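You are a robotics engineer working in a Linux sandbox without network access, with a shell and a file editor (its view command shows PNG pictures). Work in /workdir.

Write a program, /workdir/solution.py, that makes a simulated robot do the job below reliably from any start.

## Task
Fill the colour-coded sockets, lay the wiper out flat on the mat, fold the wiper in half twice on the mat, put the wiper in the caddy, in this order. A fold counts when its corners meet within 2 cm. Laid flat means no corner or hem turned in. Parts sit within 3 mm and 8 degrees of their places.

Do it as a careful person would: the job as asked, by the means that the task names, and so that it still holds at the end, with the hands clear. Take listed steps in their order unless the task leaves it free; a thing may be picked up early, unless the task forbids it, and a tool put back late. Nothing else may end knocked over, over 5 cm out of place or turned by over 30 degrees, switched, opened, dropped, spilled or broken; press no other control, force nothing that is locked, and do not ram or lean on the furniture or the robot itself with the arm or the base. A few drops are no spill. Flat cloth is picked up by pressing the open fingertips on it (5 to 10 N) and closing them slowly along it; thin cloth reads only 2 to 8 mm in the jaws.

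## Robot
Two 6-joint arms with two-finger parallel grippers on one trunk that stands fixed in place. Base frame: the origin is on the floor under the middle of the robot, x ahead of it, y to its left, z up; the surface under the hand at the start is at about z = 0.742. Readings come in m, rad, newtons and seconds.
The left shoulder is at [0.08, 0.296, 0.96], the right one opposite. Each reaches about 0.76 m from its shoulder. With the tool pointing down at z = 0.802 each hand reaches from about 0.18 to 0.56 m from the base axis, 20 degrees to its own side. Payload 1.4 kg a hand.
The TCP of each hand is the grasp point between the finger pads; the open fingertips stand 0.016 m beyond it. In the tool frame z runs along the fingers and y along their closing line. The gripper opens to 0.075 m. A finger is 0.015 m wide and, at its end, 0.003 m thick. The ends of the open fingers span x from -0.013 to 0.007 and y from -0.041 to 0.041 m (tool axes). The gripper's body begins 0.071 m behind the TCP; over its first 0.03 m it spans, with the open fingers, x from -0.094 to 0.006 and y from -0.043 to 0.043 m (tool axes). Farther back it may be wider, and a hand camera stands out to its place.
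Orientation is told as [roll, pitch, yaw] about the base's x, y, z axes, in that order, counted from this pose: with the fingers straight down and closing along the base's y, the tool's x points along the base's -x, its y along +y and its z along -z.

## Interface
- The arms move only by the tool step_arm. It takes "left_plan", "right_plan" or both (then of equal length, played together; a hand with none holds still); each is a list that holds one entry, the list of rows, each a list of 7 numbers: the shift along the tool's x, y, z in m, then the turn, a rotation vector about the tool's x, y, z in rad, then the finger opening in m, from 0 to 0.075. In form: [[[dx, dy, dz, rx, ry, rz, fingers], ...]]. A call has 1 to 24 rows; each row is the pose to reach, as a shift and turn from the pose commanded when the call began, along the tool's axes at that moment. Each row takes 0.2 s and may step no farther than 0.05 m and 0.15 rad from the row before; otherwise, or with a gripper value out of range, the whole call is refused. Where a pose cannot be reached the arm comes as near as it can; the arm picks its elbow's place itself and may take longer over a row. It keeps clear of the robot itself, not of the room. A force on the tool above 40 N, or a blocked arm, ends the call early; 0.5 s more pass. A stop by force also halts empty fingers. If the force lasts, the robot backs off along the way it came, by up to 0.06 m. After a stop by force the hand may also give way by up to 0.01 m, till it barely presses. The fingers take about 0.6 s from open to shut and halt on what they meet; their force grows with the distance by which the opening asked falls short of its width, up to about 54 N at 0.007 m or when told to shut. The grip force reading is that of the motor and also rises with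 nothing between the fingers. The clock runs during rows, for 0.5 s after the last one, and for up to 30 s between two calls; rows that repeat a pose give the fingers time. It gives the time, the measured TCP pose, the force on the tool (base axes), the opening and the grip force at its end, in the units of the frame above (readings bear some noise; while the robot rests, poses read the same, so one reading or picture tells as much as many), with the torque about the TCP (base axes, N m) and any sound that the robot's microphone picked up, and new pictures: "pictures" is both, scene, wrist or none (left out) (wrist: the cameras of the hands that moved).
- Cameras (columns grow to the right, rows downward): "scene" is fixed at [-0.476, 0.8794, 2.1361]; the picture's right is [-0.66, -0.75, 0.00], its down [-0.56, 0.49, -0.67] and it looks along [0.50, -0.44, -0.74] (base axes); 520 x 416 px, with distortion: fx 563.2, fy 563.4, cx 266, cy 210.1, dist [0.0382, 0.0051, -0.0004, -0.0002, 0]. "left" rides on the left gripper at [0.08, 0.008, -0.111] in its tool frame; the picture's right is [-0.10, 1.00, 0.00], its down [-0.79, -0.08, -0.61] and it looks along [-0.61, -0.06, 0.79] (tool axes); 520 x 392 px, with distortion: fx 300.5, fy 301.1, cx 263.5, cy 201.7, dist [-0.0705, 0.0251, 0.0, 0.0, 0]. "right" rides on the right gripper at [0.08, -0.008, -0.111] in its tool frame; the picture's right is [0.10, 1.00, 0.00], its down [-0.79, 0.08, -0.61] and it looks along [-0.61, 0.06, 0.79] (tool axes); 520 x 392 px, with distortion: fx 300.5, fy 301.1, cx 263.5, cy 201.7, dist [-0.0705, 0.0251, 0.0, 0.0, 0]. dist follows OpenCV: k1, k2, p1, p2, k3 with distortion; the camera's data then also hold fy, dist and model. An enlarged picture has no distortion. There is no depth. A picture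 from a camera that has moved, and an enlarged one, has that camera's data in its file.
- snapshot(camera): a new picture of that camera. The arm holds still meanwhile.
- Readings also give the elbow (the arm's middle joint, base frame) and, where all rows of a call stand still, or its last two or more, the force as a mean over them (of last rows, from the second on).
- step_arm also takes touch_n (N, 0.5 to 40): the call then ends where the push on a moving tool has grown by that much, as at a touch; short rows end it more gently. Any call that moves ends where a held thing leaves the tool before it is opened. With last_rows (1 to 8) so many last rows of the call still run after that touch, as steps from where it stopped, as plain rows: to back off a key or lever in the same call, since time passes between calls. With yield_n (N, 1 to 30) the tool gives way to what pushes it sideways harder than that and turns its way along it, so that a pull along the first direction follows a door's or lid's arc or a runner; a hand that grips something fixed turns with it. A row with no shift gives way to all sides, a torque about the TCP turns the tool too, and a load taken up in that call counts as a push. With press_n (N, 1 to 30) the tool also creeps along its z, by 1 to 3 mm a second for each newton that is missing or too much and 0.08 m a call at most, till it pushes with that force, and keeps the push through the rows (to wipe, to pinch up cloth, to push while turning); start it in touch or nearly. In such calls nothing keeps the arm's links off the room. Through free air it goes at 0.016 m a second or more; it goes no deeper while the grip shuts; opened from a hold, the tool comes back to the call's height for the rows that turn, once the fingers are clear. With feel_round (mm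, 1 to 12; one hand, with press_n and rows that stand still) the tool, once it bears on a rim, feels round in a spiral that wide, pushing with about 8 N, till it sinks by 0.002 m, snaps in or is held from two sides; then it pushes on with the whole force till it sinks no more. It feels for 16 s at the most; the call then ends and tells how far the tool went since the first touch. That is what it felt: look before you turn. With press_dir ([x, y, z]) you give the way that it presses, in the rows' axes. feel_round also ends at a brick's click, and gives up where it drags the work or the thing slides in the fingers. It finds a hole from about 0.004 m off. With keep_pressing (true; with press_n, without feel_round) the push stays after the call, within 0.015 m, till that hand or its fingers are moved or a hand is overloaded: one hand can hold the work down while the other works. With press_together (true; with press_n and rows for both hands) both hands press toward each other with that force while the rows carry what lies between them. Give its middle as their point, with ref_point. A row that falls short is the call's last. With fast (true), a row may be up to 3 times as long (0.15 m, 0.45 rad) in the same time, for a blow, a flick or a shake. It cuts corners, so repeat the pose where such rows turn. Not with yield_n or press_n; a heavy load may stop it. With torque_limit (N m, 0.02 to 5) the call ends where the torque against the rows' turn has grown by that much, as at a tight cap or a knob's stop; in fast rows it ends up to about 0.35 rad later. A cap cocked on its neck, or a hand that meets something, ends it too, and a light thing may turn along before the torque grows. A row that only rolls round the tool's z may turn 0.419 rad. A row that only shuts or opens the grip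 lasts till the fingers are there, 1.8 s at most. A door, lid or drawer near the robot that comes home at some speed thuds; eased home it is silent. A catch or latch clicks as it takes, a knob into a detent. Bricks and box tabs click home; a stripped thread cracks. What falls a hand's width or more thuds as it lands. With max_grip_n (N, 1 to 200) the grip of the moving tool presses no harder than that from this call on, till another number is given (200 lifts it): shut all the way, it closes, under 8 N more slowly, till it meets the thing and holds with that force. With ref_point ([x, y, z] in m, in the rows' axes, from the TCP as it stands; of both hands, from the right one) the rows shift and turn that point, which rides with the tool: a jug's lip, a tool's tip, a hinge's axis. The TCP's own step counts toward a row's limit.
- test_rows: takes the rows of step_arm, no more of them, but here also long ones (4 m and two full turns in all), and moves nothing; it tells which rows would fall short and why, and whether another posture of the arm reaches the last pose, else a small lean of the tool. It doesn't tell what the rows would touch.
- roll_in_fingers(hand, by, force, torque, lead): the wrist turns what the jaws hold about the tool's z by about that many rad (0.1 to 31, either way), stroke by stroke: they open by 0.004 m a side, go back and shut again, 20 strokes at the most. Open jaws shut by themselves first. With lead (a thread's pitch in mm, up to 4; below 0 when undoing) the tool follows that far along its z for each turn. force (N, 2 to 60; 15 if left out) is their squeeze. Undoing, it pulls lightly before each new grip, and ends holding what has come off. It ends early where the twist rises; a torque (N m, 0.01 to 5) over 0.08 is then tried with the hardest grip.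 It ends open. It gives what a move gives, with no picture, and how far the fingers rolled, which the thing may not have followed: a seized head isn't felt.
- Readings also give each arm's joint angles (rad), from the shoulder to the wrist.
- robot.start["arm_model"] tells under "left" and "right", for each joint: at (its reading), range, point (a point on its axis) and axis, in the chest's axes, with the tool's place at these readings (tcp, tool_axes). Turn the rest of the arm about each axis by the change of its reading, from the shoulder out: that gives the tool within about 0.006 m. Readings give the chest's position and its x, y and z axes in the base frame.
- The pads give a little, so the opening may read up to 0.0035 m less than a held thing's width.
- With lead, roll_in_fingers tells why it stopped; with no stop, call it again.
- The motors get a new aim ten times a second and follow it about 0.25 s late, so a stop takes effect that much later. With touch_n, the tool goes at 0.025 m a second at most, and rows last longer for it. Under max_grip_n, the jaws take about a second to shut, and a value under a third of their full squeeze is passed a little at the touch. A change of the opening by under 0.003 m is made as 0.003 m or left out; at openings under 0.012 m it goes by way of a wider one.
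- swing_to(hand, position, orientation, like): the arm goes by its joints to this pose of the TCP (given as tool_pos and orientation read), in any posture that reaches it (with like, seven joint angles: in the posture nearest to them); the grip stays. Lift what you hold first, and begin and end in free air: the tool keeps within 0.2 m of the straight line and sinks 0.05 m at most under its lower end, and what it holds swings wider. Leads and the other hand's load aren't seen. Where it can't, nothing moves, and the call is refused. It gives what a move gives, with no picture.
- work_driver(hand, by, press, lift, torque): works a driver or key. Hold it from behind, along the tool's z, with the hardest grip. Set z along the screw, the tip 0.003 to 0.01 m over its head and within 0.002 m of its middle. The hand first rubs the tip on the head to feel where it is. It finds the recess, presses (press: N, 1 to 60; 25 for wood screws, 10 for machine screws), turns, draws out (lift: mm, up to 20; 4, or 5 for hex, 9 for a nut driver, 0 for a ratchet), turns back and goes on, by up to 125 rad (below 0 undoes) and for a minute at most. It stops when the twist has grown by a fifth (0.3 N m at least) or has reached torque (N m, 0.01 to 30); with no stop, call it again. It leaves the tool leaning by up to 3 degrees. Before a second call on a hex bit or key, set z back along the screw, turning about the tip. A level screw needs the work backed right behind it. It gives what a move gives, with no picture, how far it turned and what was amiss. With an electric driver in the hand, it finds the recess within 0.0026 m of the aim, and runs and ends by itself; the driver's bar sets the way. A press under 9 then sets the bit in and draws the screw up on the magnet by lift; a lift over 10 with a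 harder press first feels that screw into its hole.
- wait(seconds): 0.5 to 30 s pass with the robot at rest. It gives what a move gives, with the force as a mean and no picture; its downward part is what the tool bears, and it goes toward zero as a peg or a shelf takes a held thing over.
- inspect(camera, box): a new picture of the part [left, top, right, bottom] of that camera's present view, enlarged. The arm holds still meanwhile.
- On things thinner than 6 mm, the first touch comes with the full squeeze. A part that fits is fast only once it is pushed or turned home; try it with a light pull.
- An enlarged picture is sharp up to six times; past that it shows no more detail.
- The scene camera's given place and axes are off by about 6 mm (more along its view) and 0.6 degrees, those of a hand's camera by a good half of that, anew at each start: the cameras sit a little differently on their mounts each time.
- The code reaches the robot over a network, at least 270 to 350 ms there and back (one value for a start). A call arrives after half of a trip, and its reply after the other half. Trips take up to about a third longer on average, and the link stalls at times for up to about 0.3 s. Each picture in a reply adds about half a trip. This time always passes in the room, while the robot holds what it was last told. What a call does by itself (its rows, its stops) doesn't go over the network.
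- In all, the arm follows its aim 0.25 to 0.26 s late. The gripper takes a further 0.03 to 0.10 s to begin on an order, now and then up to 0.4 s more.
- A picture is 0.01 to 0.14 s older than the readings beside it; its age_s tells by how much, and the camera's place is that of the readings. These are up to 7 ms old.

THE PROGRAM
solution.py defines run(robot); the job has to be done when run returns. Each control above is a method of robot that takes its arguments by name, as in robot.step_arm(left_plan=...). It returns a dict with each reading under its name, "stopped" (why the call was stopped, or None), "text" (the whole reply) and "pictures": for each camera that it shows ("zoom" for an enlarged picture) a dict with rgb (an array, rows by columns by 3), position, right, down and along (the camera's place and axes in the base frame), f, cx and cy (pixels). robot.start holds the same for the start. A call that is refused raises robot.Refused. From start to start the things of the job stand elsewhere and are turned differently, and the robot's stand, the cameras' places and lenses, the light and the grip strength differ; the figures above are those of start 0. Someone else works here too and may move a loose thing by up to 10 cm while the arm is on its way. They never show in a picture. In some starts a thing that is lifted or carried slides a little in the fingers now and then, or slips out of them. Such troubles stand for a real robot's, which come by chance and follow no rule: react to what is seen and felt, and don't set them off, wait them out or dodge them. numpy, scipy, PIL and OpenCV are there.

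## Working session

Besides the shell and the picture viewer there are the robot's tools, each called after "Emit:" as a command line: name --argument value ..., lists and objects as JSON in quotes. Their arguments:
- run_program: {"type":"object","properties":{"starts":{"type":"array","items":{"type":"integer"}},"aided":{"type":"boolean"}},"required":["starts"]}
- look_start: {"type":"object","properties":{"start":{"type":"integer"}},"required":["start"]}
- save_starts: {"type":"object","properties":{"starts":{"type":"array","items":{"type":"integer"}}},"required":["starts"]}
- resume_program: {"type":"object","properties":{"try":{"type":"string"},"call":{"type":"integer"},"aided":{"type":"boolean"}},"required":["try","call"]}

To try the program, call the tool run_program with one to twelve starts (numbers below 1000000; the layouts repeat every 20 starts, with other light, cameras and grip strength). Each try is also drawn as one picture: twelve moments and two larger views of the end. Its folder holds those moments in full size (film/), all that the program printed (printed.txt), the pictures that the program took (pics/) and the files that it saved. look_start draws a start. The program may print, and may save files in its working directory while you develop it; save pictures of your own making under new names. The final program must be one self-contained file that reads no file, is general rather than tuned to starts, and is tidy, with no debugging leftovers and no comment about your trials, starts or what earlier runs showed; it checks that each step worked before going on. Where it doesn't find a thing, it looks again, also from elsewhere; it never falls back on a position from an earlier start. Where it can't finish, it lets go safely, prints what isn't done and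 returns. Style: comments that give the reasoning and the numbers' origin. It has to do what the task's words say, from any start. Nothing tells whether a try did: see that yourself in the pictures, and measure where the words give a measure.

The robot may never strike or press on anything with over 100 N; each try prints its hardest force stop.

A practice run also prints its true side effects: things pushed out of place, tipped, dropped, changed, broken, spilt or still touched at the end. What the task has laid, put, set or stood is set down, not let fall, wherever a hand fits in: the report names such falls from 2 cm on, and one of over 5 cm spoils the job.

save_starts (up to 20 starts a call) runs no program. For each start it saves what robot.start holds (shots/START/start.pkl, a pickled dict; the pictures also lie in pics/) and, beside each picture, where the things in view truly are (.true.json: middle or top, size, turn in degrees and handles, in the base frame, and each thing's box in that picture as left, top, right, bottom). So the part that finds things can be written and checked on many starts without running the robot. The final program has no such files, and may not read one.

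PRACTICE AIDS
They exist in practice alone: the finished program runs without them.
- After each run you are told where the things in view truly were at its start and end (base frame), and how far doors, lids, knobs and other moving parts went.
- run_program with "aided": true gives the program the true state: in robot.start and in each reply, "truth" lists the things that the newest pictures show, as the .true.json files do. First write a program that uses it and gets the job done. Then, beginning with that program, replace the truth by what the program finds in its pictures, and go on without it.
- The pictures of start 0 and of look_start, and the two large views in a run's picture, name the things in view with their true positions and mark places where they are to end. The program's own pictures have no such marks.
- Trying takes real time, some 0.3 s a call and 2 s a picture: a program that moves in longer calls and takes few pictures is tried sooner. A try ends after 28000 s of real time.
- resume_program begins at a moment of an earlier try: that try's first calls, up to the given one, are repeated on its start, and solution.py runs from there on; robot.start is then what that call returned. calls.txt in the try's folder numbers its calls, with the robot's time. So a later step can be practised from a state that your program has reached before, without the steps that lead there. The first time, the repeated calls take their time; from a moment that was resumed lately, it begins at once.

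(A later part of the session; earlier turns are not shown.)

Emit:
run_program --starts '[0]' --aided true

```text
start 0: the program ran to its end; ended at 77 s after 46 calls; force stops 0; side effects: shift cloth is still touched; picture: runs/009_start0/film.png
truly, at the start (base frame, m): oil dropper middle [0.234, 0.334, 0.782], turned 131.0 degrees; tip brush middle [0.233, 0.413, 0.776], turned 118.0 degrees; green gauge middle [0.215, 0.179, 0.773], turned -56.0 degrees; red gauge middle [0.249, 0.243, 0.773], turned -59.0 degrees; wax stick middle [0.323, 0.478, 0.771], turned -139.0 degrees; wiper middle [0.451, -0.362, 0.742], its own corners [[0.273, -0.248, 0.744], [0.298, -0.513, 0.742], [0.635, -0.481, 0.741], [0.603, -0.205, 0.743]], 99% lying open; mat top [0.42, -0.07, 0.742], turned -90.0 degrees; caddy top [0.488, 0.275, 0.744], turned -90.0 degrees; caddy middle [0.46, 0.275, 0.752], turned -90.0 degrees
truly, at the end (base frame, m): oil dropper middle [0.234, 0.334, 0.782], turned 131.0 degrees; tip brush middle [0.233, 0.413, 0.776], turned 118.0 degrees; red gauge middle [0.249, 0.243, 0.773], turned -59.0 degrees; wax stick middle [0.323, 0.478, 0.771], turned -139.0 degrees; wiper middle [0.401, -0.026, 0.745], its own corners [[0.222, 0.056, 0.744], [0.333, -0.198, 0.744], [0.533, -0.154, 0.743], [0.534, 0.125, 0.743]], 81% lying open; mat top [0.42, -0.07, 0.742], turned -90.0 degrees; caddy top [0.488, 0.275, 0.744], turned -90.0 degrees; caddy middle [0.46, 0.275, 0.752], turned -90.0 degrees; leaflet middle [0.769, 0.01, 0.873], turned -90.0 degrees
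pinch None [(array([0. , 1.6, 3.2]), 0.0017)]
pinched call 41 [[285, -223, 744], [304, -500, 742], [635, -462, 741], [590, -187, 743]] 0.758 0.94 gaps [74.9, 1.7]
Traceback (most recent call last):
  File "solution.py", line 410, in fly
    stopped = self.move(goals, pace, hold, **options)
  File "solution.py", line 406, in move
    return self.follow(self.line(goals, pace, hold), **options)
           ~~~~~~~~~~~^^^^^^^^^^^^^^^^^^^^^^^^^^^^^^^^^^^^^^^^^
  File "solution.py", line 371, in follow
    raise Unfinished(f"the {arm.name} hand can't reach {np.round(p, 3)}")
<run_path>.Unfinished: the right hand can't reach [0.381 0.084 0.76 ]
```

View /workdir/runs/009_start0/film.png

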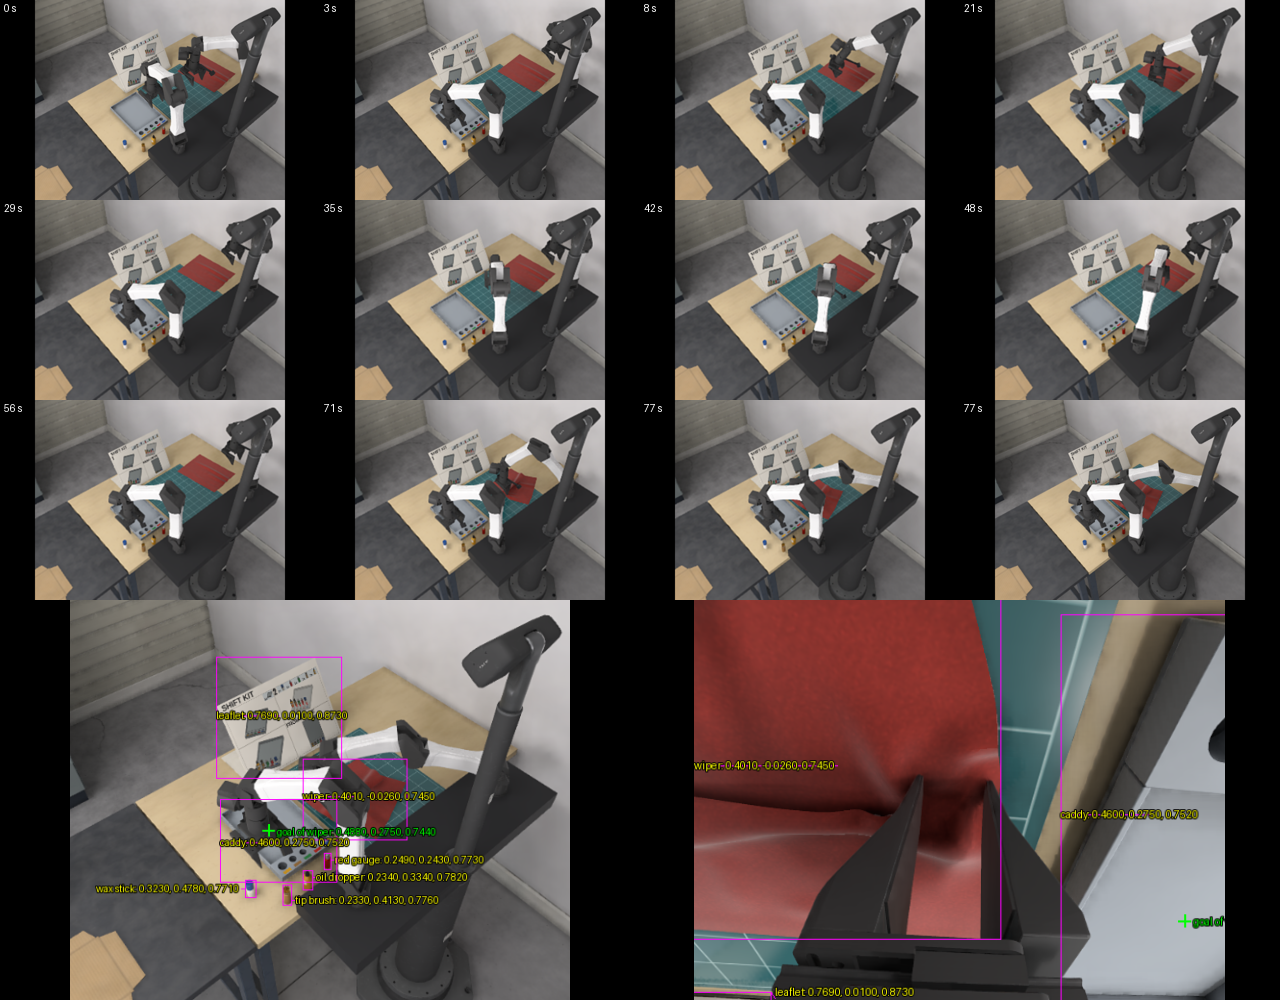

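```bash
cd /workdir && ls && cat src/10_geometry.py src/20_arm.py
```

```text
__pycache__
base.py
dev.py
e1.py
ecloth.py
kin.py
lib.py
mk.sh
montage.py
pics
runs
shots
show.py
solution.py
src
start0
t1.py
t2.py
t3.py
t4.py
t5.py
t6.py
tmp
vis.py
import copy

import cv2
import numpy as np
from scipy import ndimage
from scipy.optimize import least_squares
from scipy.spatial.transform import Rotation

# ---------------------------------------------------------------------------------------------
# Geometry and cameras
# ---------------------------------------------------------------------------------------------

MAT_Z = 0.742                       # the work surface, as given
TABLE_Z = MAT_Z - 0.002             # the mat is 2 mm thick
OPEN = 0.075                        # the widest opening of the fingers
TIP = np.array([0.0, 0.0, 0.016])   # the fingertips in the tool frame; all poses below are theirs
DOWN = np.diag([-1.0, 1.0, -1.0])   # the tool's axes at roll = pitch = yaw = 0
UP = np.array([0.0, 0.0, 1.0])


class Unfinished(Exception):
    """A step can't be done; the text says why."""


def turn(rotvec):
    return Rotation.from_rotvec(rotvec).as_matrix()


def rotvec(matrix):
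    return Rotation.from_matrix(matrix).as_rotvec()


def unit(v):
    v = np.asarray(v, float)
    return v / np.linalg.norm(v, axis=-1, keepdims=True)


def dist(a, b):
    return np.linalg.norm(np.asarray(a, float) - b, axis=-1)


def wrap(value, period=2 * np.pi):
    return (value + period / 2) % period - period / 2


def heading(angle):
    return np.array([np.cos(angle), np.sin(angle)])


def angle_of(v):
    return float(np.arctan2(v[1], v[0]))


def across(v):
    """The plane vector a quarter turn to the left of v."""
    return np.stack([-v[..., 1], v[..., 0]], -1)


def at(xy, z):
    """Plane points with a height added."""
    xy = np.asarray(xy, float)[..., :2]
    return np.concatenate([xy, np.broadcast_to(z, xy.shape[:-1])[..., None]], -1)


def orthonormal(matrix):
    u, _, vt = np.linalg.svd(matrix)
    return u @ vt


def tool(yaw, tilt=0.0, roll=0.0):
    """Tool axes for a hand that faces `yaw`, its fingers leaning that way by `tilt`."""
    return Rotation.from_euler("ZYX", [yaw, -tilt, roll]).as_matrix() @ DOWN


class Camera:
    """A picture together with the pose and lens that took it."""

    def __init__(self, picture):
        self.rgb = picture["rgb"]
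        self.p = np.array(picture["position"], float)
        self.R = orthonormal(np.stack([picture["right"], picture["down"], picture["along"]], 1))
        self.f = picture["f"]
        self.K = np.array([[self.f, 0, picture["cx"]], [0, picture.get("fy", self.f), picture["cy"]], [0, 0, 1.0]])
        self.lens = np.array(picture.get("dist", np.zeros(5)), float)

    def placed(self, p, R):
        other = copy.copy(self)
        other.p, other.R = p, R
        return other

    def nudged(self, step):
        """Shifted by step[:3] and turned by step[3:] about its own place, in base axes."""
        return self.placed(self.p + step[:3], turn(step[3:6]) @ self.R)

    def pixel(self, points):
        q = (np.asarray(points, float) - self.p) @ self.R
        depth = np.maximum(q[..., 2], 1e-4)
        x, y = q[..., 0] / depth, q[..., 1] / depth
        r2 = np.minimum(x * x + y * y, 3.0)     # the lens polynomial means nothing far outside
        k1, k2, p1, p2, k3 = self.lens
        gain = 1 + r2 * (k1 + r2 * (k2 + r2 * k3))
        xd = x * gain + 2 * p1 * x * y + p2 * (r2 + 2 * x * x)
        yd = y * gain + p1 * (r2 + 2 * y * y) + 2 * p2 * x * y
        return np.stack([self.K[0, 0] * xd + self.K[0, 2], self.K[1, 1] * yd + self.K[1, 2]], -1)

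    def ray(self, pixels):
        pixels = np.asarray(pixels, float)
        flat = cv2.undistortPoints(pixels.reshape(-1, 1, 2), self.K, self.lens).reshape(pixels.shape)
        return at(flat, 1.0) @ self.R.T

    def on_plane(self, pixels, z):
        d = self.ray(pixels)
        return (self.p + d * ((z - self.p[2]) / np.minimum(d[..., 2], -1e-3))[..., None])[..., :2]

    def inside(self, pixels, margin=2):
        height, width = self.rgb.shape[:2]
        return ((pixels >= margin) & (pixels <= [width - 1 - margin, height - 1 - margin])).all(-1)

    def sample(self, image, points):
        """Values of an image of this camera where the points appear (0 outside it)."""
        return sample(image, self.pixel(points))


def sample(image, pixels):
    pixels = np.clip(pixels, -10, 1e4)
    rows = [pixels[..., 1], pixels[..., 0]]
    image = np.asarray(image, np.float32)
    if image.ndim == 2:
        return ndimage.map_coordinates(image, rows, order=1)
    return np.stack([ndimage.map_coordinates(image[..., c], rows, order=1) for c in range(image.shape[2])], -1)


def smooth(image, sigma):
    return cv2.GaussianBlur(np.asarray(image, np.float32), (0, 0), sigma)


def disc(radius):
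    return cv2.getStructuringElement(cv2.MORPH_ELLIPSE, (2 * radius + 1, 2 * radius + 1))


def opened(mask, radius):
    return cv2.morphologyEx(mask.astype(np.uint8), cv2.MORPH_OPEN, disc(radius)) > 0


def grown(mask, radius):
    return cv2.dilate(mask.astype(np.uint8), disc(radius)) > 0


def plane_grid(centre, half, step):
    """Plane points round a centre; the first index runs along x, the second along y."""
    axes = [c + np.arange(-h, h + step / 2, step) for c, h in zip(centre, np.broadcast_to(half, 2))]
    return np.stack(np.meshgrid(*axes, indexing="ij"), -1)


# ---------------------------------------------------------------------------------------------
# The arms: joint model, calibration and motion
# ---------------------------------------------------------------------------------------------

JOINTS = [0, 1, 3, 4, 5, 6]     # of the seven angles read, the third belongs to no joint
DEG = np.pi / 180

# What is unknown of an arm, as (typical value, spread); both come from fitting this model to
# pictures of the mat's grid.  The wrist's zero points are by far the largest part.
ERRORS = np.array(
    [(0, s * DEG) for s in (0.7, 0.7, 0.7, 4, 2, 3)]                    # 0-5   joint zeros
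    + [(0, s) for s in (0.02, 0.015, 0.004)]                            # 6-8   place of the arm's foot
    + [(0, 0.4 * DEG), (-0.9 * DEG, 0.3 * DEG)]                         # 9-10  lean of that foot
    + [(0, s) for s in (0.003, 0.003, 0.005)]                           # 11-13 camera on its mount
    + [(0, 0.3 * DEG)] * 3                                              # 14-16 turn of that camera
    + [(0.33 * DEG, 0.15 * DEG)] * 2                                    # 17-18 wrist sag per N m
    + [(0.16 * DEG, 0.06 * DEG)])                                       # 19    half the gears' play
STIFFNESS = np.array([80, 80, 80, 12, 12, 12])   # N m per rad, from pressing on the mat
APEX = np.array([0.0065, 0.0, 0.0148])  # midway between the fingers' corners that the camera sees outermost
APEX_SPAN = 0.078                       # their distance: the opening and one finger's thickness


class Arm:
    """Turns what one arm reads into where its hand truly is, and back."""

    def __init__(self, start, name):
        self.name = name
        self.side = 1 if name == "left" else -1
        model = start["arm_model"][name]
        origin, axes = np.array(start["chest position"]), np.array(start["chest axes"]).T
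        self.home = np.array(model["at"])[JOINTS]
        self.limits = np.array(model["range"])[JOINTS]
        self.pivots = origin + np.array(model["point"])[JOINTS] @ axes.T
        self.axes = unit(np.array(model["axis"])[JOINTS] @ axes.T)
        self.home_R = orthonormal(axes @ np.array(model["tool_axes"]).T)
        self.home_p = origin + axes @ model["tcp"] + self.home_R @ TIP
        self.foot = self.pivots[0, :2]

        self.errors = ERRORS[:, 0].copy()
        self.sightings = []         # (joint angles, their last directions, camera as read, camera as seen)
        self.apex_rays = None       # directions of the open fingertips in the camera's frame
        self.fingers = None         # the pixels that the open gripper hides
        self.q = self.home
        self.way = np.zeros(6)
        self.read(start)
        self.command = self.read_p, self.read_R
        self.gap = OPEN
        camera = Camera(start["pictures"][name])
        self.lens = camera
        self.mount_p = self.read_R.T @ (camera.p - self.read_p)
        self.mount_R = self.read_R.T @ camera.R

    def read(self, reply):
        def value(key):
            return np.array(reply[f"{self.name}_{key}"], float)

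        q = value("joint angles")[JOINTS]
        self.way = np.clip(self.way + (q - self.q) / 0.003, -1, 1)     # the play is crossed in about 0.006 rad
        self.q = q
        self.read_R = Rotation.from_euler("xyz", value("orientation")).as_matrix() @ DOWN
        self.read_p = value("tool_pos") + self.read_R @ TIP
        self.force = value("ft_force")
        self.width = float(value("finger_gap"))

    def chain(self, q):
        """Fingertip pose, joint axes and joint points at the angles q (which may be stacked)."""
        R, t = np.eye(3), np.zeros(3)
        axes, pivots = [], []
        for j in range(6):
            axes.append(np.broadcast_to(R @ self.axes[j], q.shape[:-1] + (3,)))
            pivots.append(np.broadcast_to(R @ self.pivots[j] + t, q.shape[:-1] + (3,)))
            R = R @ turn((q[..., j, None] - self.home[j]) * self.axes[j])
            t = pivots[-1] - R @ self.pivots[j]
        return R @ self.home_p + t, R @ self.home_R, np.stack(axes, -2), np.stack(pivots, -2)

    def correct(self, p, R, q, way=0.0, errors=None):
        """The true fingertip pose for a pose read at the angles q."""
        e = self.errors if errors is None else errors
        p0, R0, axes, pivots = self.chain(q)
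        # The hand's weight (about 0.7 kg, 0.1 m behind the tips, and two 0.4 kg motors) bends the
        # wrist and, where it outweighs friction, settles which side of its play a joint rests on.
        arm = 0.7 * ((p0 + R0 @ [-0.04, 0, -0.106])[..., None, :] - pivots)
        arm[..., 3, :] += 0.4 * (pivots[..., 4, :] + pivots[..., 5, :] - 2 * pivots[..., 3, :])
        arm[..., 4, :] += 0.4 * (pivots[..., 5, :] - pivots[..., 4, :])
        load = (np.cross(arm, -9.81 * UP) * axes).sum(-1) * [1, 0, 0, 1, 1, 1]
        play = e[19] * np.tanh((load - 0.05 * way) / 0.04) * [1, 0, 0, 1, 1, 1]
        p1, R1, _, _ = self.chain(q + e[:6] + load * [0, 0, 0, e[17], e[18], 0] + play)
        lean = turn([e[9], e[10], 0])
        change = lean @ R1 @ np.swapaxes(R0, -1, -2)
        p1 = self.pivots[0] + (p1 - self.pivots[0]) @ lean.T + e[6:9]
        return p1 + (change @ (p - p0)[..., None])[..., 0], change @ R

    @property
    def pose(self):
        return self.correct(self.read_p, self.read_R, self.q, self.way)

    def mount(self, errors=None):
        """The camera's true place and axes in the fingertips' frame."""
        e = self.errors if errors is None else errors
        return self.mount_p + e[11:14], turn(e[14:17]) @ self.mount_R

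    def camera_at(self, p, R, camera=None):
        """This hand's camera with the fingertips truly at the given pose."""
        mount_p, mount_R = self.mount()
        return (camera or self.lens).placed(p + R @ mount_p, R @ mount_R)

    def pose_of(self, camera):
        """The fingertip pose that goes with a true pose of this hand's camera."""
        mount_p, mount_R = self.mount()
        R = camera.R @ mount_R.T
        return camera.p - R @ mount_p, R

    def true_camera(self, picture):
        camera = Camera(picture)
        R = camera.R @ self.mount_R.T
        p = camera.p - R @ self.mount_p
        true = self.camera_at(*self.correct(p, R, self.q, self.way), camera)
        true.reading = self.q, self.way, p, R
        return true

    def learn(self, seen):
        """Refits the errors with one more picture whose true pose is known."""
        self.sightings.append((*seen.reading, seen.p, seen.R))
        self.refit()

    def refit(self):
        q, way, p, R, seen_p, seen_R = map(np.array, zip(*self.sightings))

        def misfit(scaled, trust):
            e = ERRORS[:, 0] + scaled * ERRORS[:, 1]
            true_p, true_R = self.correct(p, R, q, way, e)
            mount_p, mount_R = self.mount(e)
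            # A grid picture gives the camera's pose to about 0.5 mm and 0.1 degrees.
            each = np.hstack([(true_p + true_R @ mount_p - seen_p) / 0.0005,
                              rotvec(true_R @ mount_R @ np.swapaxes(seen_R, 1, 2)) / (0.1 * DEG)])
            rest = [scaled]
            if self.apex_rays is not None:
                rays = self.apex_rays @ mount_R.T
                rays = rays / rays[:, 2:]
                apex = mount_p + rays.mean(0) * APEX_SPAN / abs(rays[1, 1] - rays[0, 1])
                rest.append((apex - (APEX - TIP)) / [0.0005, 0.0004, 0.0008])
            return np.concatenate([(each * trust[:, None]).ravel(), *rest])

        scaled, trust = (self.errors - ERRORS[:, 0]) / ERRORS[:, 1], np.ones(len(q))
        for _ in range(3):      # pictures that disagree with the others count for less each round
            scaled = least_squares(misfit, scaled, args=(trust,), max_nfev=4).x
            each = misfit(scaled, np.ones(len(q)))[:6 * len(q)].reshape(-1, 6)
            trust = 1 / np.sqrt(1 + (each ** 2).mean(1) / 4)
        self.errors = ERRORS[:, 0] + scaled * ERRORS[:, 1]

    def solve(self, p, R, q=None):
        """Joint angles, as read, that truly put the fingertips at the pose; None if out of reach."""
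        q = self.q if q is None else q
        for _ in range(25):
            p0, R0, axes, pivots = self.chain(q)
            p1, R1 = self.correct(p0, R0, q)
            miss = np.r_[p - p1, 0.2 * rotvec(R @ R1.T)]        # 0.2 m: about the hand's length
            if np.linalg.norm(miss) < 1e-4:
                return q
            jacobian = np.vstack([np.cross(axes, p0 - pivots).T, 0.2 * axes.T])
            step = np.linalg.solve(jacobian.T @ jacobian + 1e-5 * np.eye(6), jacobian.T @ miss)
            moved = np.clip(q + step * min(1, 0.5 / np.abs(step).max()), *self.limits.T)
            moved[2] = max(moved[2], 0.3)       # the elbow is straight at about 0.24 rad; stay above it
            if np.abs(moved - q).max() < 1e-5:
                break
            q = moved
        return None

    def strain(self, q, force):
        """By how much the soft joints must be commanded past q to press straight down with a force."""
        p, _, axes, pivots = self.chain(q)
        return -force * np.cross(axes, p - pivots)[:, 2] / STIFFNESS

    def ease(self, p, R):
        """How far (rad) the pose keeps every joint from its end and the elbow from straight."""
        q = self.solve(p, R, self.home)
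        if q is None:
            return -1.0
        return min((q - self.limits[:, 0]).min(), (self.limits[:, 1] - q).min(), (q[2] - 0.45) / 2)

    def outward(self, point):
        """The direction in which the arm points when it reaches for a point."""
        return angle_of(np.asarray(point)[:2] - self.foot)


class Rig:
    """Both arms and the robot's calls, in true coordinates."""

    def __init__(self, robot):
        self.robot = robot
        self.left, self.right = self.arms = Arm(robot.start, "left"), Arm(robot.start, "right")
        self.scene = Camera(robot.start["pictures"]["scene"])
        self.mat = None             # the mat's middle, once it is found

    def step(self, rows, **options):
        """One call of step_arm; `rows` maps each arm that moves to its rows."""
        plans = {f"{arm.name}_plan": [[[float(v) for v in row] for row in plan]] for arm, plan in rows.items()}
        reply = self.robot.step_arm(**plans, pictures="none", **options)
        for arm in self.arms:
            arm.read(reply)
        for arm, plan in rows.items():
            arm.gap = float(plan[-1][6])
        return reply

    def follow(self, paths, **options):
        """Runs each arm through its list of (place, axes, opening), all lists equally long.

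        A fourth entry, if there is one, is a force (N) with which the tips are to press down there.
        Returns why the robot stopped early, or None.
        """
        aims = {}
        for arm, path in paths.items():
            q, aims[arm] = arm.q, []
            for p, R, gap, *press in path:
                q = arm.solve(p, R, q)
                if q is None:
                    raise Unfinished(f"the {arm.name} hand can't reach {np.round(p, 3)}")
                aims[arm].append((*arm.chain(q + arm.strain(q, sum(press)))[:2], gap))
        for first in range(0, len(path), 24):
            rows = {}
            for arm, plan in aims.items():
                p0, R0 = arm.command
                rows[arm] = [[*(R0.T @ (p - R @ TIP - p0 + R0 @ TIP)), *rotvec(R0.T @ R), gap]
                             for p, R, gap in plan[first:first + 24]]
            reply = self.step(rows, **options)
            stopped = reply["stopped"] or ("a row fell short" if "short" in reply["text"] else None)
            for arm, plan in aims.items():
                arm.command = plan[first:first + 24][-1][:2]
                if stopped:     # the robot then takes the place reached as its command
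                    arm.command = arm.read_p, arm.read_R
            if stopped:
                return stopped
        return None

    def line(self, goals, pace=0.04, hold=0):
        """Straight paths from the commanded poses to the goals, in rows of at most `pace` m."""
        starts, count = {}, 1
        for arm, (p, R, _) in goals.items():
            q = arm.solve(*arm.correct(*arm.command, arm.q))
            starts[arm] = p0, R0 = arm.correct(*arm.command, arm.q if q is None else q)
            count = max(count, dist(p, p0) / pace, np.linalg.norm(rotvec(R0.T @ R)) / min(0.12, 6 * pace))
        shares = np.r_[np.linspace(0, 1, int(np.ceil(count)) + 1)[1:], np.ones(hold)]
        paths = {}
        for arm, (p, R, gap) in goals.items():
            p0, R0 = starts[arm]
            paths[arm] = [(p0 + s * (p - p0), R0 @ turn(s * rotvec(R0.T @ R)), arm.gap if gap is None else gap)
                          for s in shares]
        return paths

    def move(self, goals, pace=0.04, hold=0, **options):
        """Moves arms straight to their (place, axes, opening); an opening of None stays."""
        return self.follow(self.line(goals, pace, hold), **options)

    def fly(self, goals, pace=0.04, hold=0, **options):
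        """A move that ends in free air, and must not be stopped."""
        stopped = self.move(goals, pace, hold, **options)
        if stopped:
            raise Unfinished(f"a move was cut short: {stopped}")
        for arm in goals:
            # Friction leaves a free hand within 4 mm of its command.  If it is farther off, it is
            # the command that has moved, as it does under a press.
            if dist(arm.command[0], arm.read_p) > 0.006:
                arm.command = arm.read_p, arm.read_R

    def grip(self, openings, rows=3, **options):
        """Sets the fingers without moving the arms."""
        return self.step({arm: [[0] * 6 + [gap]] * rows for arm, gap in openings.items()}, **options)

    def look(self, arm, box=None):
        """A picture from a hand, enlarged to `box` if given, with the camera's true pose."""
        if box is None:
            return arm.true_camera(self.robot.snapshot(camera=arm.name)["pictures"][arm.name])
        return arm.true_camera(self.robot.inspect(camera=arm.name, box=[int(v) for v in box])["pictures"]["zoom"])
```

```bash
cd /workdir && cat src/30_mat.py dev.py ecloth.py e1.py mk.sh show.py
```

```text
# ---------------------------------------------------------------------------------------------
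# The mat: its printed grid is the ruler by which both arms are calibrated
# ---------------------------------------------------------------------------------------------

MAT_HALF = np.array([0.235, 0.21])      # 9 by 8 cells and a border of 1 cm
CELL = 0.05
GRID_PHASE = np.array([CELL / 2, 0.0])  # with 9 cells along x, the middle lies between two lines


def mat_colour(rgb, strict=1.15):
    red, green, blue = np.moveaxis(np.asarray(rgb, np.float32), -1, 0)
    return (green > strict * red + 3) & (blue > (0.5 + strict / 2) * red + 3) & (green > 0.8 * blue)


def table_colour(rgb):
    red, green, blue = np.moveaxis(np.asarray(rgb, np.float32), -1, 0)
    return (red > 1.1 * blue) & (green > 1.03 * blue) & (green > 0.7 * red) & (red > 0.95 * green) & (red > 80)


def grid_line_pixels(rgb):
    """Sub-pixel points on the mat's thin bright lines, and the lines' directions there."""
    grey = smooth(rgb[..., :2].mean(-1), 1.2)
    gx, gy = cv2.Sobel(grey, -1, 1, 0) / 8, cv2.Sobel(grey, -1, 0, 1) / 8
    xx, yy, xy = (cv2.Sobel(grey, -1, *order) / 4 for order in ((2, 0), (0, 2), (1, 1)))
    bend = (xx + yy) / 2 - np.hypot((xx - yy) / 2, xy)          # strongly negative across a bright line
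    normal = 0.5 * np.arctan2(2 * xy, xx - yy) + np.pi / 2
    nx, ny = np.cos(normal), np.sin(normal)
    crest = -(gx * nx + gy * ny) / np.minimum(bend, -1e-3)
    good = ~grown(~mat_colour(cv2.medianBlur(rgb, 11)), 1) & (bend < -1.2)
    good &= np.maximum(np.abs(crest * nx), np.abs(crest * ny)) < 0.55
    good[:3] = good[-3:] = good[:, :3] = good[:, -3:] = False
    v, u = np.nonzero(good)
    return np.stack([u + (crest * nx)[good], v + (crest * ny)[good]], 1), np.stack([-ny[good], nx[good]], 1)


def fit_grid(camera, middle):
    """The camera as the grid shows it, given the mat's middle; None if too little grid is seen.

    The grid repeats, so the place returned is the fitting one nearest to the camera's given place.
    """
    pixels, tangents = grid_line_pixels(camera.rgb)
    if len(pixels) < 400:
        return None
    rays = unit(camera.ray(pixels))
    normals = unit(np.cross(rays, camera.ray(pixels + tangents)))
    fixed = (np.abs(normals[:, 0]) < np.abs(normals[:, 1])).astype(int)    # the coordinate a line holds fixed

    # The turn first: each straight piece spans a plane with the camera that must hold the x or y axis.
    usable = np.abs(normals[:, :2]).min(1) < 0.3
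    cells = np.round(pixels).astype(int)
    planes, runs, weights, straight = [], [], [], np.zeros(len(pixels), bool)
    for axis in (0, 1):
        chosen = np.nonzero(usable & (fixed == axis))[0]
        mask = np.zeros(camera.rgb.shape[:2], np.uint8)
        mask[cells[chosen, 1], cells[chosen, 0]] = 1
        pieces = cv2.connectedComponents(mask)[1][cells[chosen, 1], cells[chosen, 0]]
        for piece in np.nonzero(np.bincount(pieces) >= 12)[0]:
            members = chosen[pieces == piece]
            _, spread, vt = np.linalg.svd(rays[members], full_matrices=False)
            if spread[2] / np.sqrt(len(members)) < 0.5 / camera.f:
                planes.append(vt[2])
                runs.append(1 - axis)
                weights.append(min(len(members), 50) / 30)
                straight[members] = True
    if min(runs.count(0), runs.count(1)) < 6:
        return None
    planes, w = np.array(planes), np.zeros(3)
    for scale in (0.05, 0.01):
        w = least_squares(lambda w: (planes @ turn(w).T)[np.arange(len(runs)), runs] * weights, w,
                          loss="cauchy", f_scale=scale).x

    # Then the height at which the lines fall 5 cm apart, and their phase.
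    keep = straight & ((rays @ turn(w).T)[:, 2] < -0.3)
    pixels, tangents, rays, fixed = pixels[keep], tangents[keep], rays[keep], fixed[keep]
    each = np.arange(len(rays))

    def slope(w, rays):
        d = rays @ turn(w).T
        return (d[:, :2] / -d[:, 2:])[each, fixed]

    s = slope(w, rays)
    heights = camera.p[2] - MAT_Z + np.arange(-0.025, 0.025, 0.001)
    waves = np.exp(2j * np.pi * heights[:, None] * s / CELL) / (1 + s * s)
    sums = np.stack([waves[:, fixed == axis].sum(1) for axis in (0, 1)], 1)
    best = np.abs(sums).sum(1).argmax()
    origin = middle + GRID_PHASE
    shift = wrap(origin - np.angle(sums[best]) / (2 * np.pi) * CELL - camera.p[:2], CELL)
    step = np.r_[shift, MAT_Z + heights[best] - camera.p[2], w]

    # Last, all six together, on distances in pixels.
    per_pixel = heights[best] * np.abs(slope(w, camera.ray(pixels + across(tangents))) - s) + 1e-5

    def misfit(step):
        p = camera.p + step[:3]
        return wrap((p[:2] - origin)[fixed] + (p[2] - MAT_Z) * slope(step[3:], rays), CELL) / per_pixel

    for scale in (2.0, 0.5):
        step = least_squares(misfit, step, loss="cauchy", f_scale=scale, x_scale=0.01).x
    good = np.abs(misfit(step)) < 1
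    p = camera.p + step[:3]
    lines = np.round(((p[:2] - origin)[fixed] + (p[2] - MAT_Z) * slope(step[3:], rays)) / CELL)
    counts = [np.unique(lines[good & (fixed == axis)], return_counts=True)[1] for axis in (0, 1)]
    if good.mean() < 0.85 or min((c > 25).sum() for c in counts) < 3:
        return None
    return camera.nudged(step)


def mat_evidence(cameras, middle):
    """By how many whole cells the mat's middle is off, judged from where mat and bare table are seen."""
    points = plane_grid(middle, MAT_HALF + 3 * CELL, 0.005)
    votes = np.zeros(points.shape[:2])
    for camera in cameras:
        rgb = cv2.medianBlur(camera.rgb, 5)
        votes += camera.sample(mat_colour(rgb, 1.3).astype(float) - table_colour(rgb), at(points, MAT_Z))
    shifts = plane_grid((0, 0), 3 * CELL, CELL).reshape(-1, 2)
    scores = [votes[(np.abs(points - middle - shift) < MAT_HALF).all(-1)].sum() for shift in shifts]
    return shifts[np.argmax(scores)]


def find_fingertips(rig, arm):
    """Measures where the camera sees its own fingertips: they are what changes when the hand shuts."""
    spread = np.array([[0, -APEX_SPAN / 2, 0], [0, APEX_SPAN / 2, 0]])
    tips = arm.camera_at(np.zeros(3), np.eye(3)).pixel(APEX - TIP + spread)
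    box = np.r_[tips.mean(0) - [108, 81], tips.mean(0) + [108, 81]]
    wide = rig.look(arm, box)
    rig.grip({arm: 0.02})
    narrow = rig.look(arm, box)
    rig.grip({arm: OPEN}, rows=1)
    change = np.linalg.norm(smooth(wide.rgb, 1) - smooth(narrow.rgb, 1), axis=-1)
    found = []
    for u, v in np.round(arm.camera_at(np.zeros(3), np.eye(3), wide).pixel(APEX - TIP + spread)).astype(int):
        # The mount is off by up to 6 mm, which is 30 enlarged pixels.
        left, top = max(u - 45, 0), max(v - 45, 0)
        window = change[top:v + 70, left:u + 45]
        level = max(12, 0.5 * min(np.percentile(window, 92), 90))
        pieces = ndimage.label(opened(window > level, 2))[0]
        rows, columns = np.nonzero((pieces > 0) & (pieces == np.bincount(pieces[-1], minlength=2)[1:].argmax() + 1))
        if len(rows) < 200 or rows.min() < 5:
            return
        found.append([left + columns[rows < rows.min() + 5].mean(), top + rows.min() - 0.5])
    rays = wide.ray(found) @ wide.R
    # On a gripper the two tips lie on the closing line; anything else is a misreading.
    line = unit(rays @ arm.mount()[1].T)
    if abs(line[0, 0] / line[0, 2] - line[1, 0] / line[1, 2]) < 0.015:
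        arm.apex_rays = rays


def park(rig, *arms):
    """Takes hands up and out to their own sides, where they hide nothing and are in nobody's way."""
    rig.fly({arm: (np.array([0.27, 0.42 * arm.side, 0.93]), tool(0), None) for arm in arms})


def calibrate(rig):
    """Finds the mat and, from pictures of its grid, the errors of both arms and their cameras."""
    park(rig, *rig.arms)
    scene = Camera(rig.robot.snapshot(camera="scene")["pictures"]["scene"])
    points = plane_grid((0.45, 0.0), (0.4, 0.6), 0.01)
    seen = opened(scene.sample(mat_colour(cv2.medianBlur(scene.rgb, 5), 1.3), at(points, MAT_Z)) > 0.5, 2)
    # If the scene camera can't see it, the first views are aimed at the table ahead.
    middle = np.percentile(points[seen], [3, 97], axis=0).mean(0) if seen.sum() > 200 else np.array([0.45, 0.0])

    # Ahead, to the arm's side, height, yaw toward the other side, tilt and roll: views that turn
    # each wrist joint both ways.  The later ones stand in for views that show too little grid.
    views = [(-0.17, 0.04, 0.94, 0.3, 0.0, 0.0), (-0.03, 0.10, 0.88, 0.7, 0.45, 0.0),
             (-0.08, 0.06, 0.87, 1.45, 0.15, 0.15), (-0.16, -0.02, 0.87, 1.0, -0.1, -0.2),
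             (-0.17, 0.12, 0.86, -0.2, 0.15, 0.15), (-0.11, 0.08, 0.87, 0.6, 0.0, 0.0),
             (-0.14, 0.0, 0.92, 0.8, 0.1, 0.0), (-0.2, 0.1, 0.9, 0.3, 0.2, -0.1), (-0.1, 0.14, 0.9, 1.1, 0.2, 0.0)]
    for arm in (rig.right, rig.left):
        cameras = []
        for ahead, aside, z, yaw, tilt, roll in views:
            p = at(middle + [ahead, aside * arm.side], z)
            R = tool(-yaw * arm.side, tilt, roll * arm.side)
            for _ in range(8):          # a view that is out of reach is taken from nearer by
                if arm.ease(p, R) < 0.05:
                    p[:2] -= 0.015 * heading(arm.outward(p))
            p[0] = max(p[0], 0.27)      # keeps the camera off the robot's own deck
            if arm.ease(p, R) < 0.02:
                continue
            rig.fly({arm: (p, R, OPEN)}, hold=1)
            camera = rig.look(arm)
            seen = fit_grid(camera, middle)
            if seen is None:
                continue
            if not cameras:
                # The first view settles which cell is which.  For the first arm it also places the
                # mat, and with that the frame in which everything else is measured.
                if rig.mat is None:
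                    middle = middle - (seen.p - camera.p)[:2]
                    seen = seen.placed(at(camera.p, seen.p[2]), seen.R)
                    middle = rig.mat = middle + mat_evidence([seen], middle)
                else:
                    seen = seen.placed(seen.p - at(mat_evidence([seen], middle), 0), seen.R)
            cameras.append(seen)
            arm.learn(seen)
            if len(cameras) >= 6:
                find_fingertips(rig, arm)
                if arm.apex_rays is not None:
                    break
        if len(cameras) < 4 or np.any(np.abs(mat_evidence(cameras, middle)) > CELL / 2):
            raise Unfinished(f"the {arm.name} camera can't make out the mat's grid")
        arm.refit()
        park(rig, arm)


# ======================= DEV =======================
import pickle, time as _time, traceback
np.set_printoptions(linewidth=200, suppress=True, precision=4)
class Tap:
    def __init__(s, robot): s._r=robot; s.start=robot.start; s.Refused=robot.Refused; s.log=[('start',{},robot.start)]; s.truth={}; s._t(robot.start)
    def _t(s,o):
        for t in o.get('truth',[]) or []: s.truth[t['name']+('_top' if 'top' in t else '')]=t
    def __getattr__(s,n):
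        def f(**k):
            o=getattr(s._r,n)(**k); s.log.append((n,k,o)); s._t(o); return o
        return f
def dev_save(rig,name):
    r=rig.robot; rig.robot=None; 
    d={k:v for k,v in rig.__dict__.items() if k not in('left','right','arms','scene')}
    d['_arms']=[{k:v for k,v in a.__dict__.items() if k!='lens'} for a in rig.arms]
    pickle.dump((d,r.start),open(name,'wb')); rig.robot=r
def dev_load(tap,name):
    d,start=pickle.load(open(name,'rb')); now=tap.start; tap.start=start; rig=Rig(tap)
    for a,x in zip(rig.arms,d.pop('_arms')): a.__dict__.update(x)
    d.pop('robot'); rig.__dict__.update(d); return rig
def variant():
    n=int(open('/workdir/tmp/variant').read()); open('/workdir/tmp/variant','w').write(str(n+1)); print('variant',n); return n
def peek(rig,c=None,half=0.3):
    c=at(rig.mat+[-0.05,0],0.75) if c is None else c; p=rig.scene; u,v=p.pixel(c); w=p.f*half/((c-p.p)@p.R[:,2])
    rig.robot.inspect(camera='scene',box=[int(max(u-w,0)),int(max(v-0.8*w,0)),int(min(u+w,520)),int(min(v+0.8*w,416))])
    t=rig.robot.truth.get('wiper')
    if t:
        W=np.array(t['own_corners']); return W[:,:2]-rig.robot.truth['mat_top']['top'][:2]+rig.mat
def tell(rig,tag):
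    peek(rig); t=rig.robot.truth['wiper']; W=np.array(t['own_corners'])
    print(tag,'call',len(rig.robot.log)-1,np.round(W*1000).astype(int).tolist(),t['top_z'],t['lies_open'],'gaps',[round(a.width*1000,1) for a in rig.arms])
def run(robot):
    tap=Tap(robot)
    try: experiment(tap)
    except Exception: traceback.print_exc(limit=-3)
    finally: pickle.dump(tap.log,open('log.pkl','wb'))
def ground(R,z=MAT_Z):
    return z+0.001+0.007*abs(R[2,0])
def pinch(rig,goals,g0=0.03,force=7,n=8):
    rig.fly({a:(at(xy,0.80),R,g0) for a,(xy,R) in goals.items()})
    rig.fly({a:(at(xy,ground(R)+0.006),R,g0) for a,(xy,R) in goals.items()},pace=0.015)
    P={}
    for a,(xy,R) in goals.items():
        p=at(xy+0.7*(xy-a.pose[0][:2]),ground(R))
        P[a]=[(p,R,g0,force*s) for s in (0,0.3,0.6,1,1)]+[(p,R,g,force) for g in np.linspace(g0,0,n+1)[1:]]+[(p,R,0,force)]*4+[(p,R,0,force*s) for s in (0.5,0)]
    print('pinch',rig.follow(P),[(np.round((a.pose[0]-at(xy,MAT_Z))*1000,1),a.width) for a,(xy,R) in goals.items()])
def snaps(rig):
    for a in rig.arms: rig.look(a)
def ground(R,z=MAT_Z):
    return z+0.001+0.007*abs(R[2,0])
def pinch(rig,goals,g0=0.03,force=7,n=8):
    rig.fly({a:(at(xy,0.80),R,g0) for a,(xy,R) in goals.items()})
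    rig.fly({a:(at(xy,ground(R)+0.006),R,g0) for a,(xy,R) in goals.items()},pace=0.015)
    P={}
    for a,(xy,R) in goals.items():
        p=at(xy+0.7*(xy-a.pose[0][:2]),ground(R))
        P[a]=[(p,R,g0,force*s) for s in (0,0.3,0.6,1,1)]+[(p,R,g,force) for g in np.linspace(g0,0,n+1)[1:]]+[(p,R,0,force)]*4+[(p,R,0,force*s) for s in (0.5,0)]
    print('pinch',rig.follow(P),[(np.round((a.pose[0]-at(xy,MAT_Z))*1000,1),a.width) for a,(xy,R) in goals.items()])
def snaps(rig):
    for a in rig.arms: rig.look(a)
def experiment(tap):
    rig=Rig(tap)
    calibrate(rig)
    W=peek(rig,at(rig.mat+[0,-0.3],0.75)); r=rig.right
    u=unit(W[3]-W[0]); a=(W[0]+W[3])/2-0.025*across(u); R=tool(angle_of(u))
    pinch(rig,{r:(a,R)},0.03); tell(rig,'pinched')
    b=rig.mat+[-0.235+0.02+0.17,0.16]
    rig.fly({r:(at(a,0.757),R,0)},pace=0.01)
    rig.fly({r:(at(b-[0,0.17],0.757),tool(0),0)},pace=0.015)
    rig.fly({r:(at(b,0.757),tool(0),0)},pace=0.015)
    rig.fly({r:(at(b,0.746),tool(0),0)},pace=0.015)
    rig.grip({r:0.03}); rig.fly({r:(at(b,0.8),tool(0),0.03)},pace=0.015)
    rig.fly({r:(at(rig.mat+[-0.15,0],0.95),tool(0),OPEN)}); rig.look(r)
    park(rig,r); tell(rig,'laid')
    dev_save(rig,'state.pkl')
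#!/bin/bash
# mk.sh exp.py -> solution.py with the dev harness ; lib.py for offline use
cat src/[1-8]*.py > lib.py
cat lib.py dev.py $1 > solution.py
python3 -m py_compile solution.py
import sys,glob,cv2,os
from montage import montage
run=sorted(glob.glob('runs/*'))[-1] if sys.argv[1]=='last' else glob.glob('runs/'+sys.argv[1]+'*')[0]
pat=sys.argv[2]; cols=int(sys.argv[3]); sc=float(sys.argv[4])
fs=sorted(f for p in pat.split(',') for f in glob.glob(f'{run}/pics/{p}.png'))
if len(sys.argv)>5: fs=eval('fs['+sys.argv[5]+']')
print(run,len(fs))
cv2.imwrite('tmp/a.png',montage([cv2.imread(f) for f in fs],cols,sc,[os.path.basename(f) for f in fs]))
```

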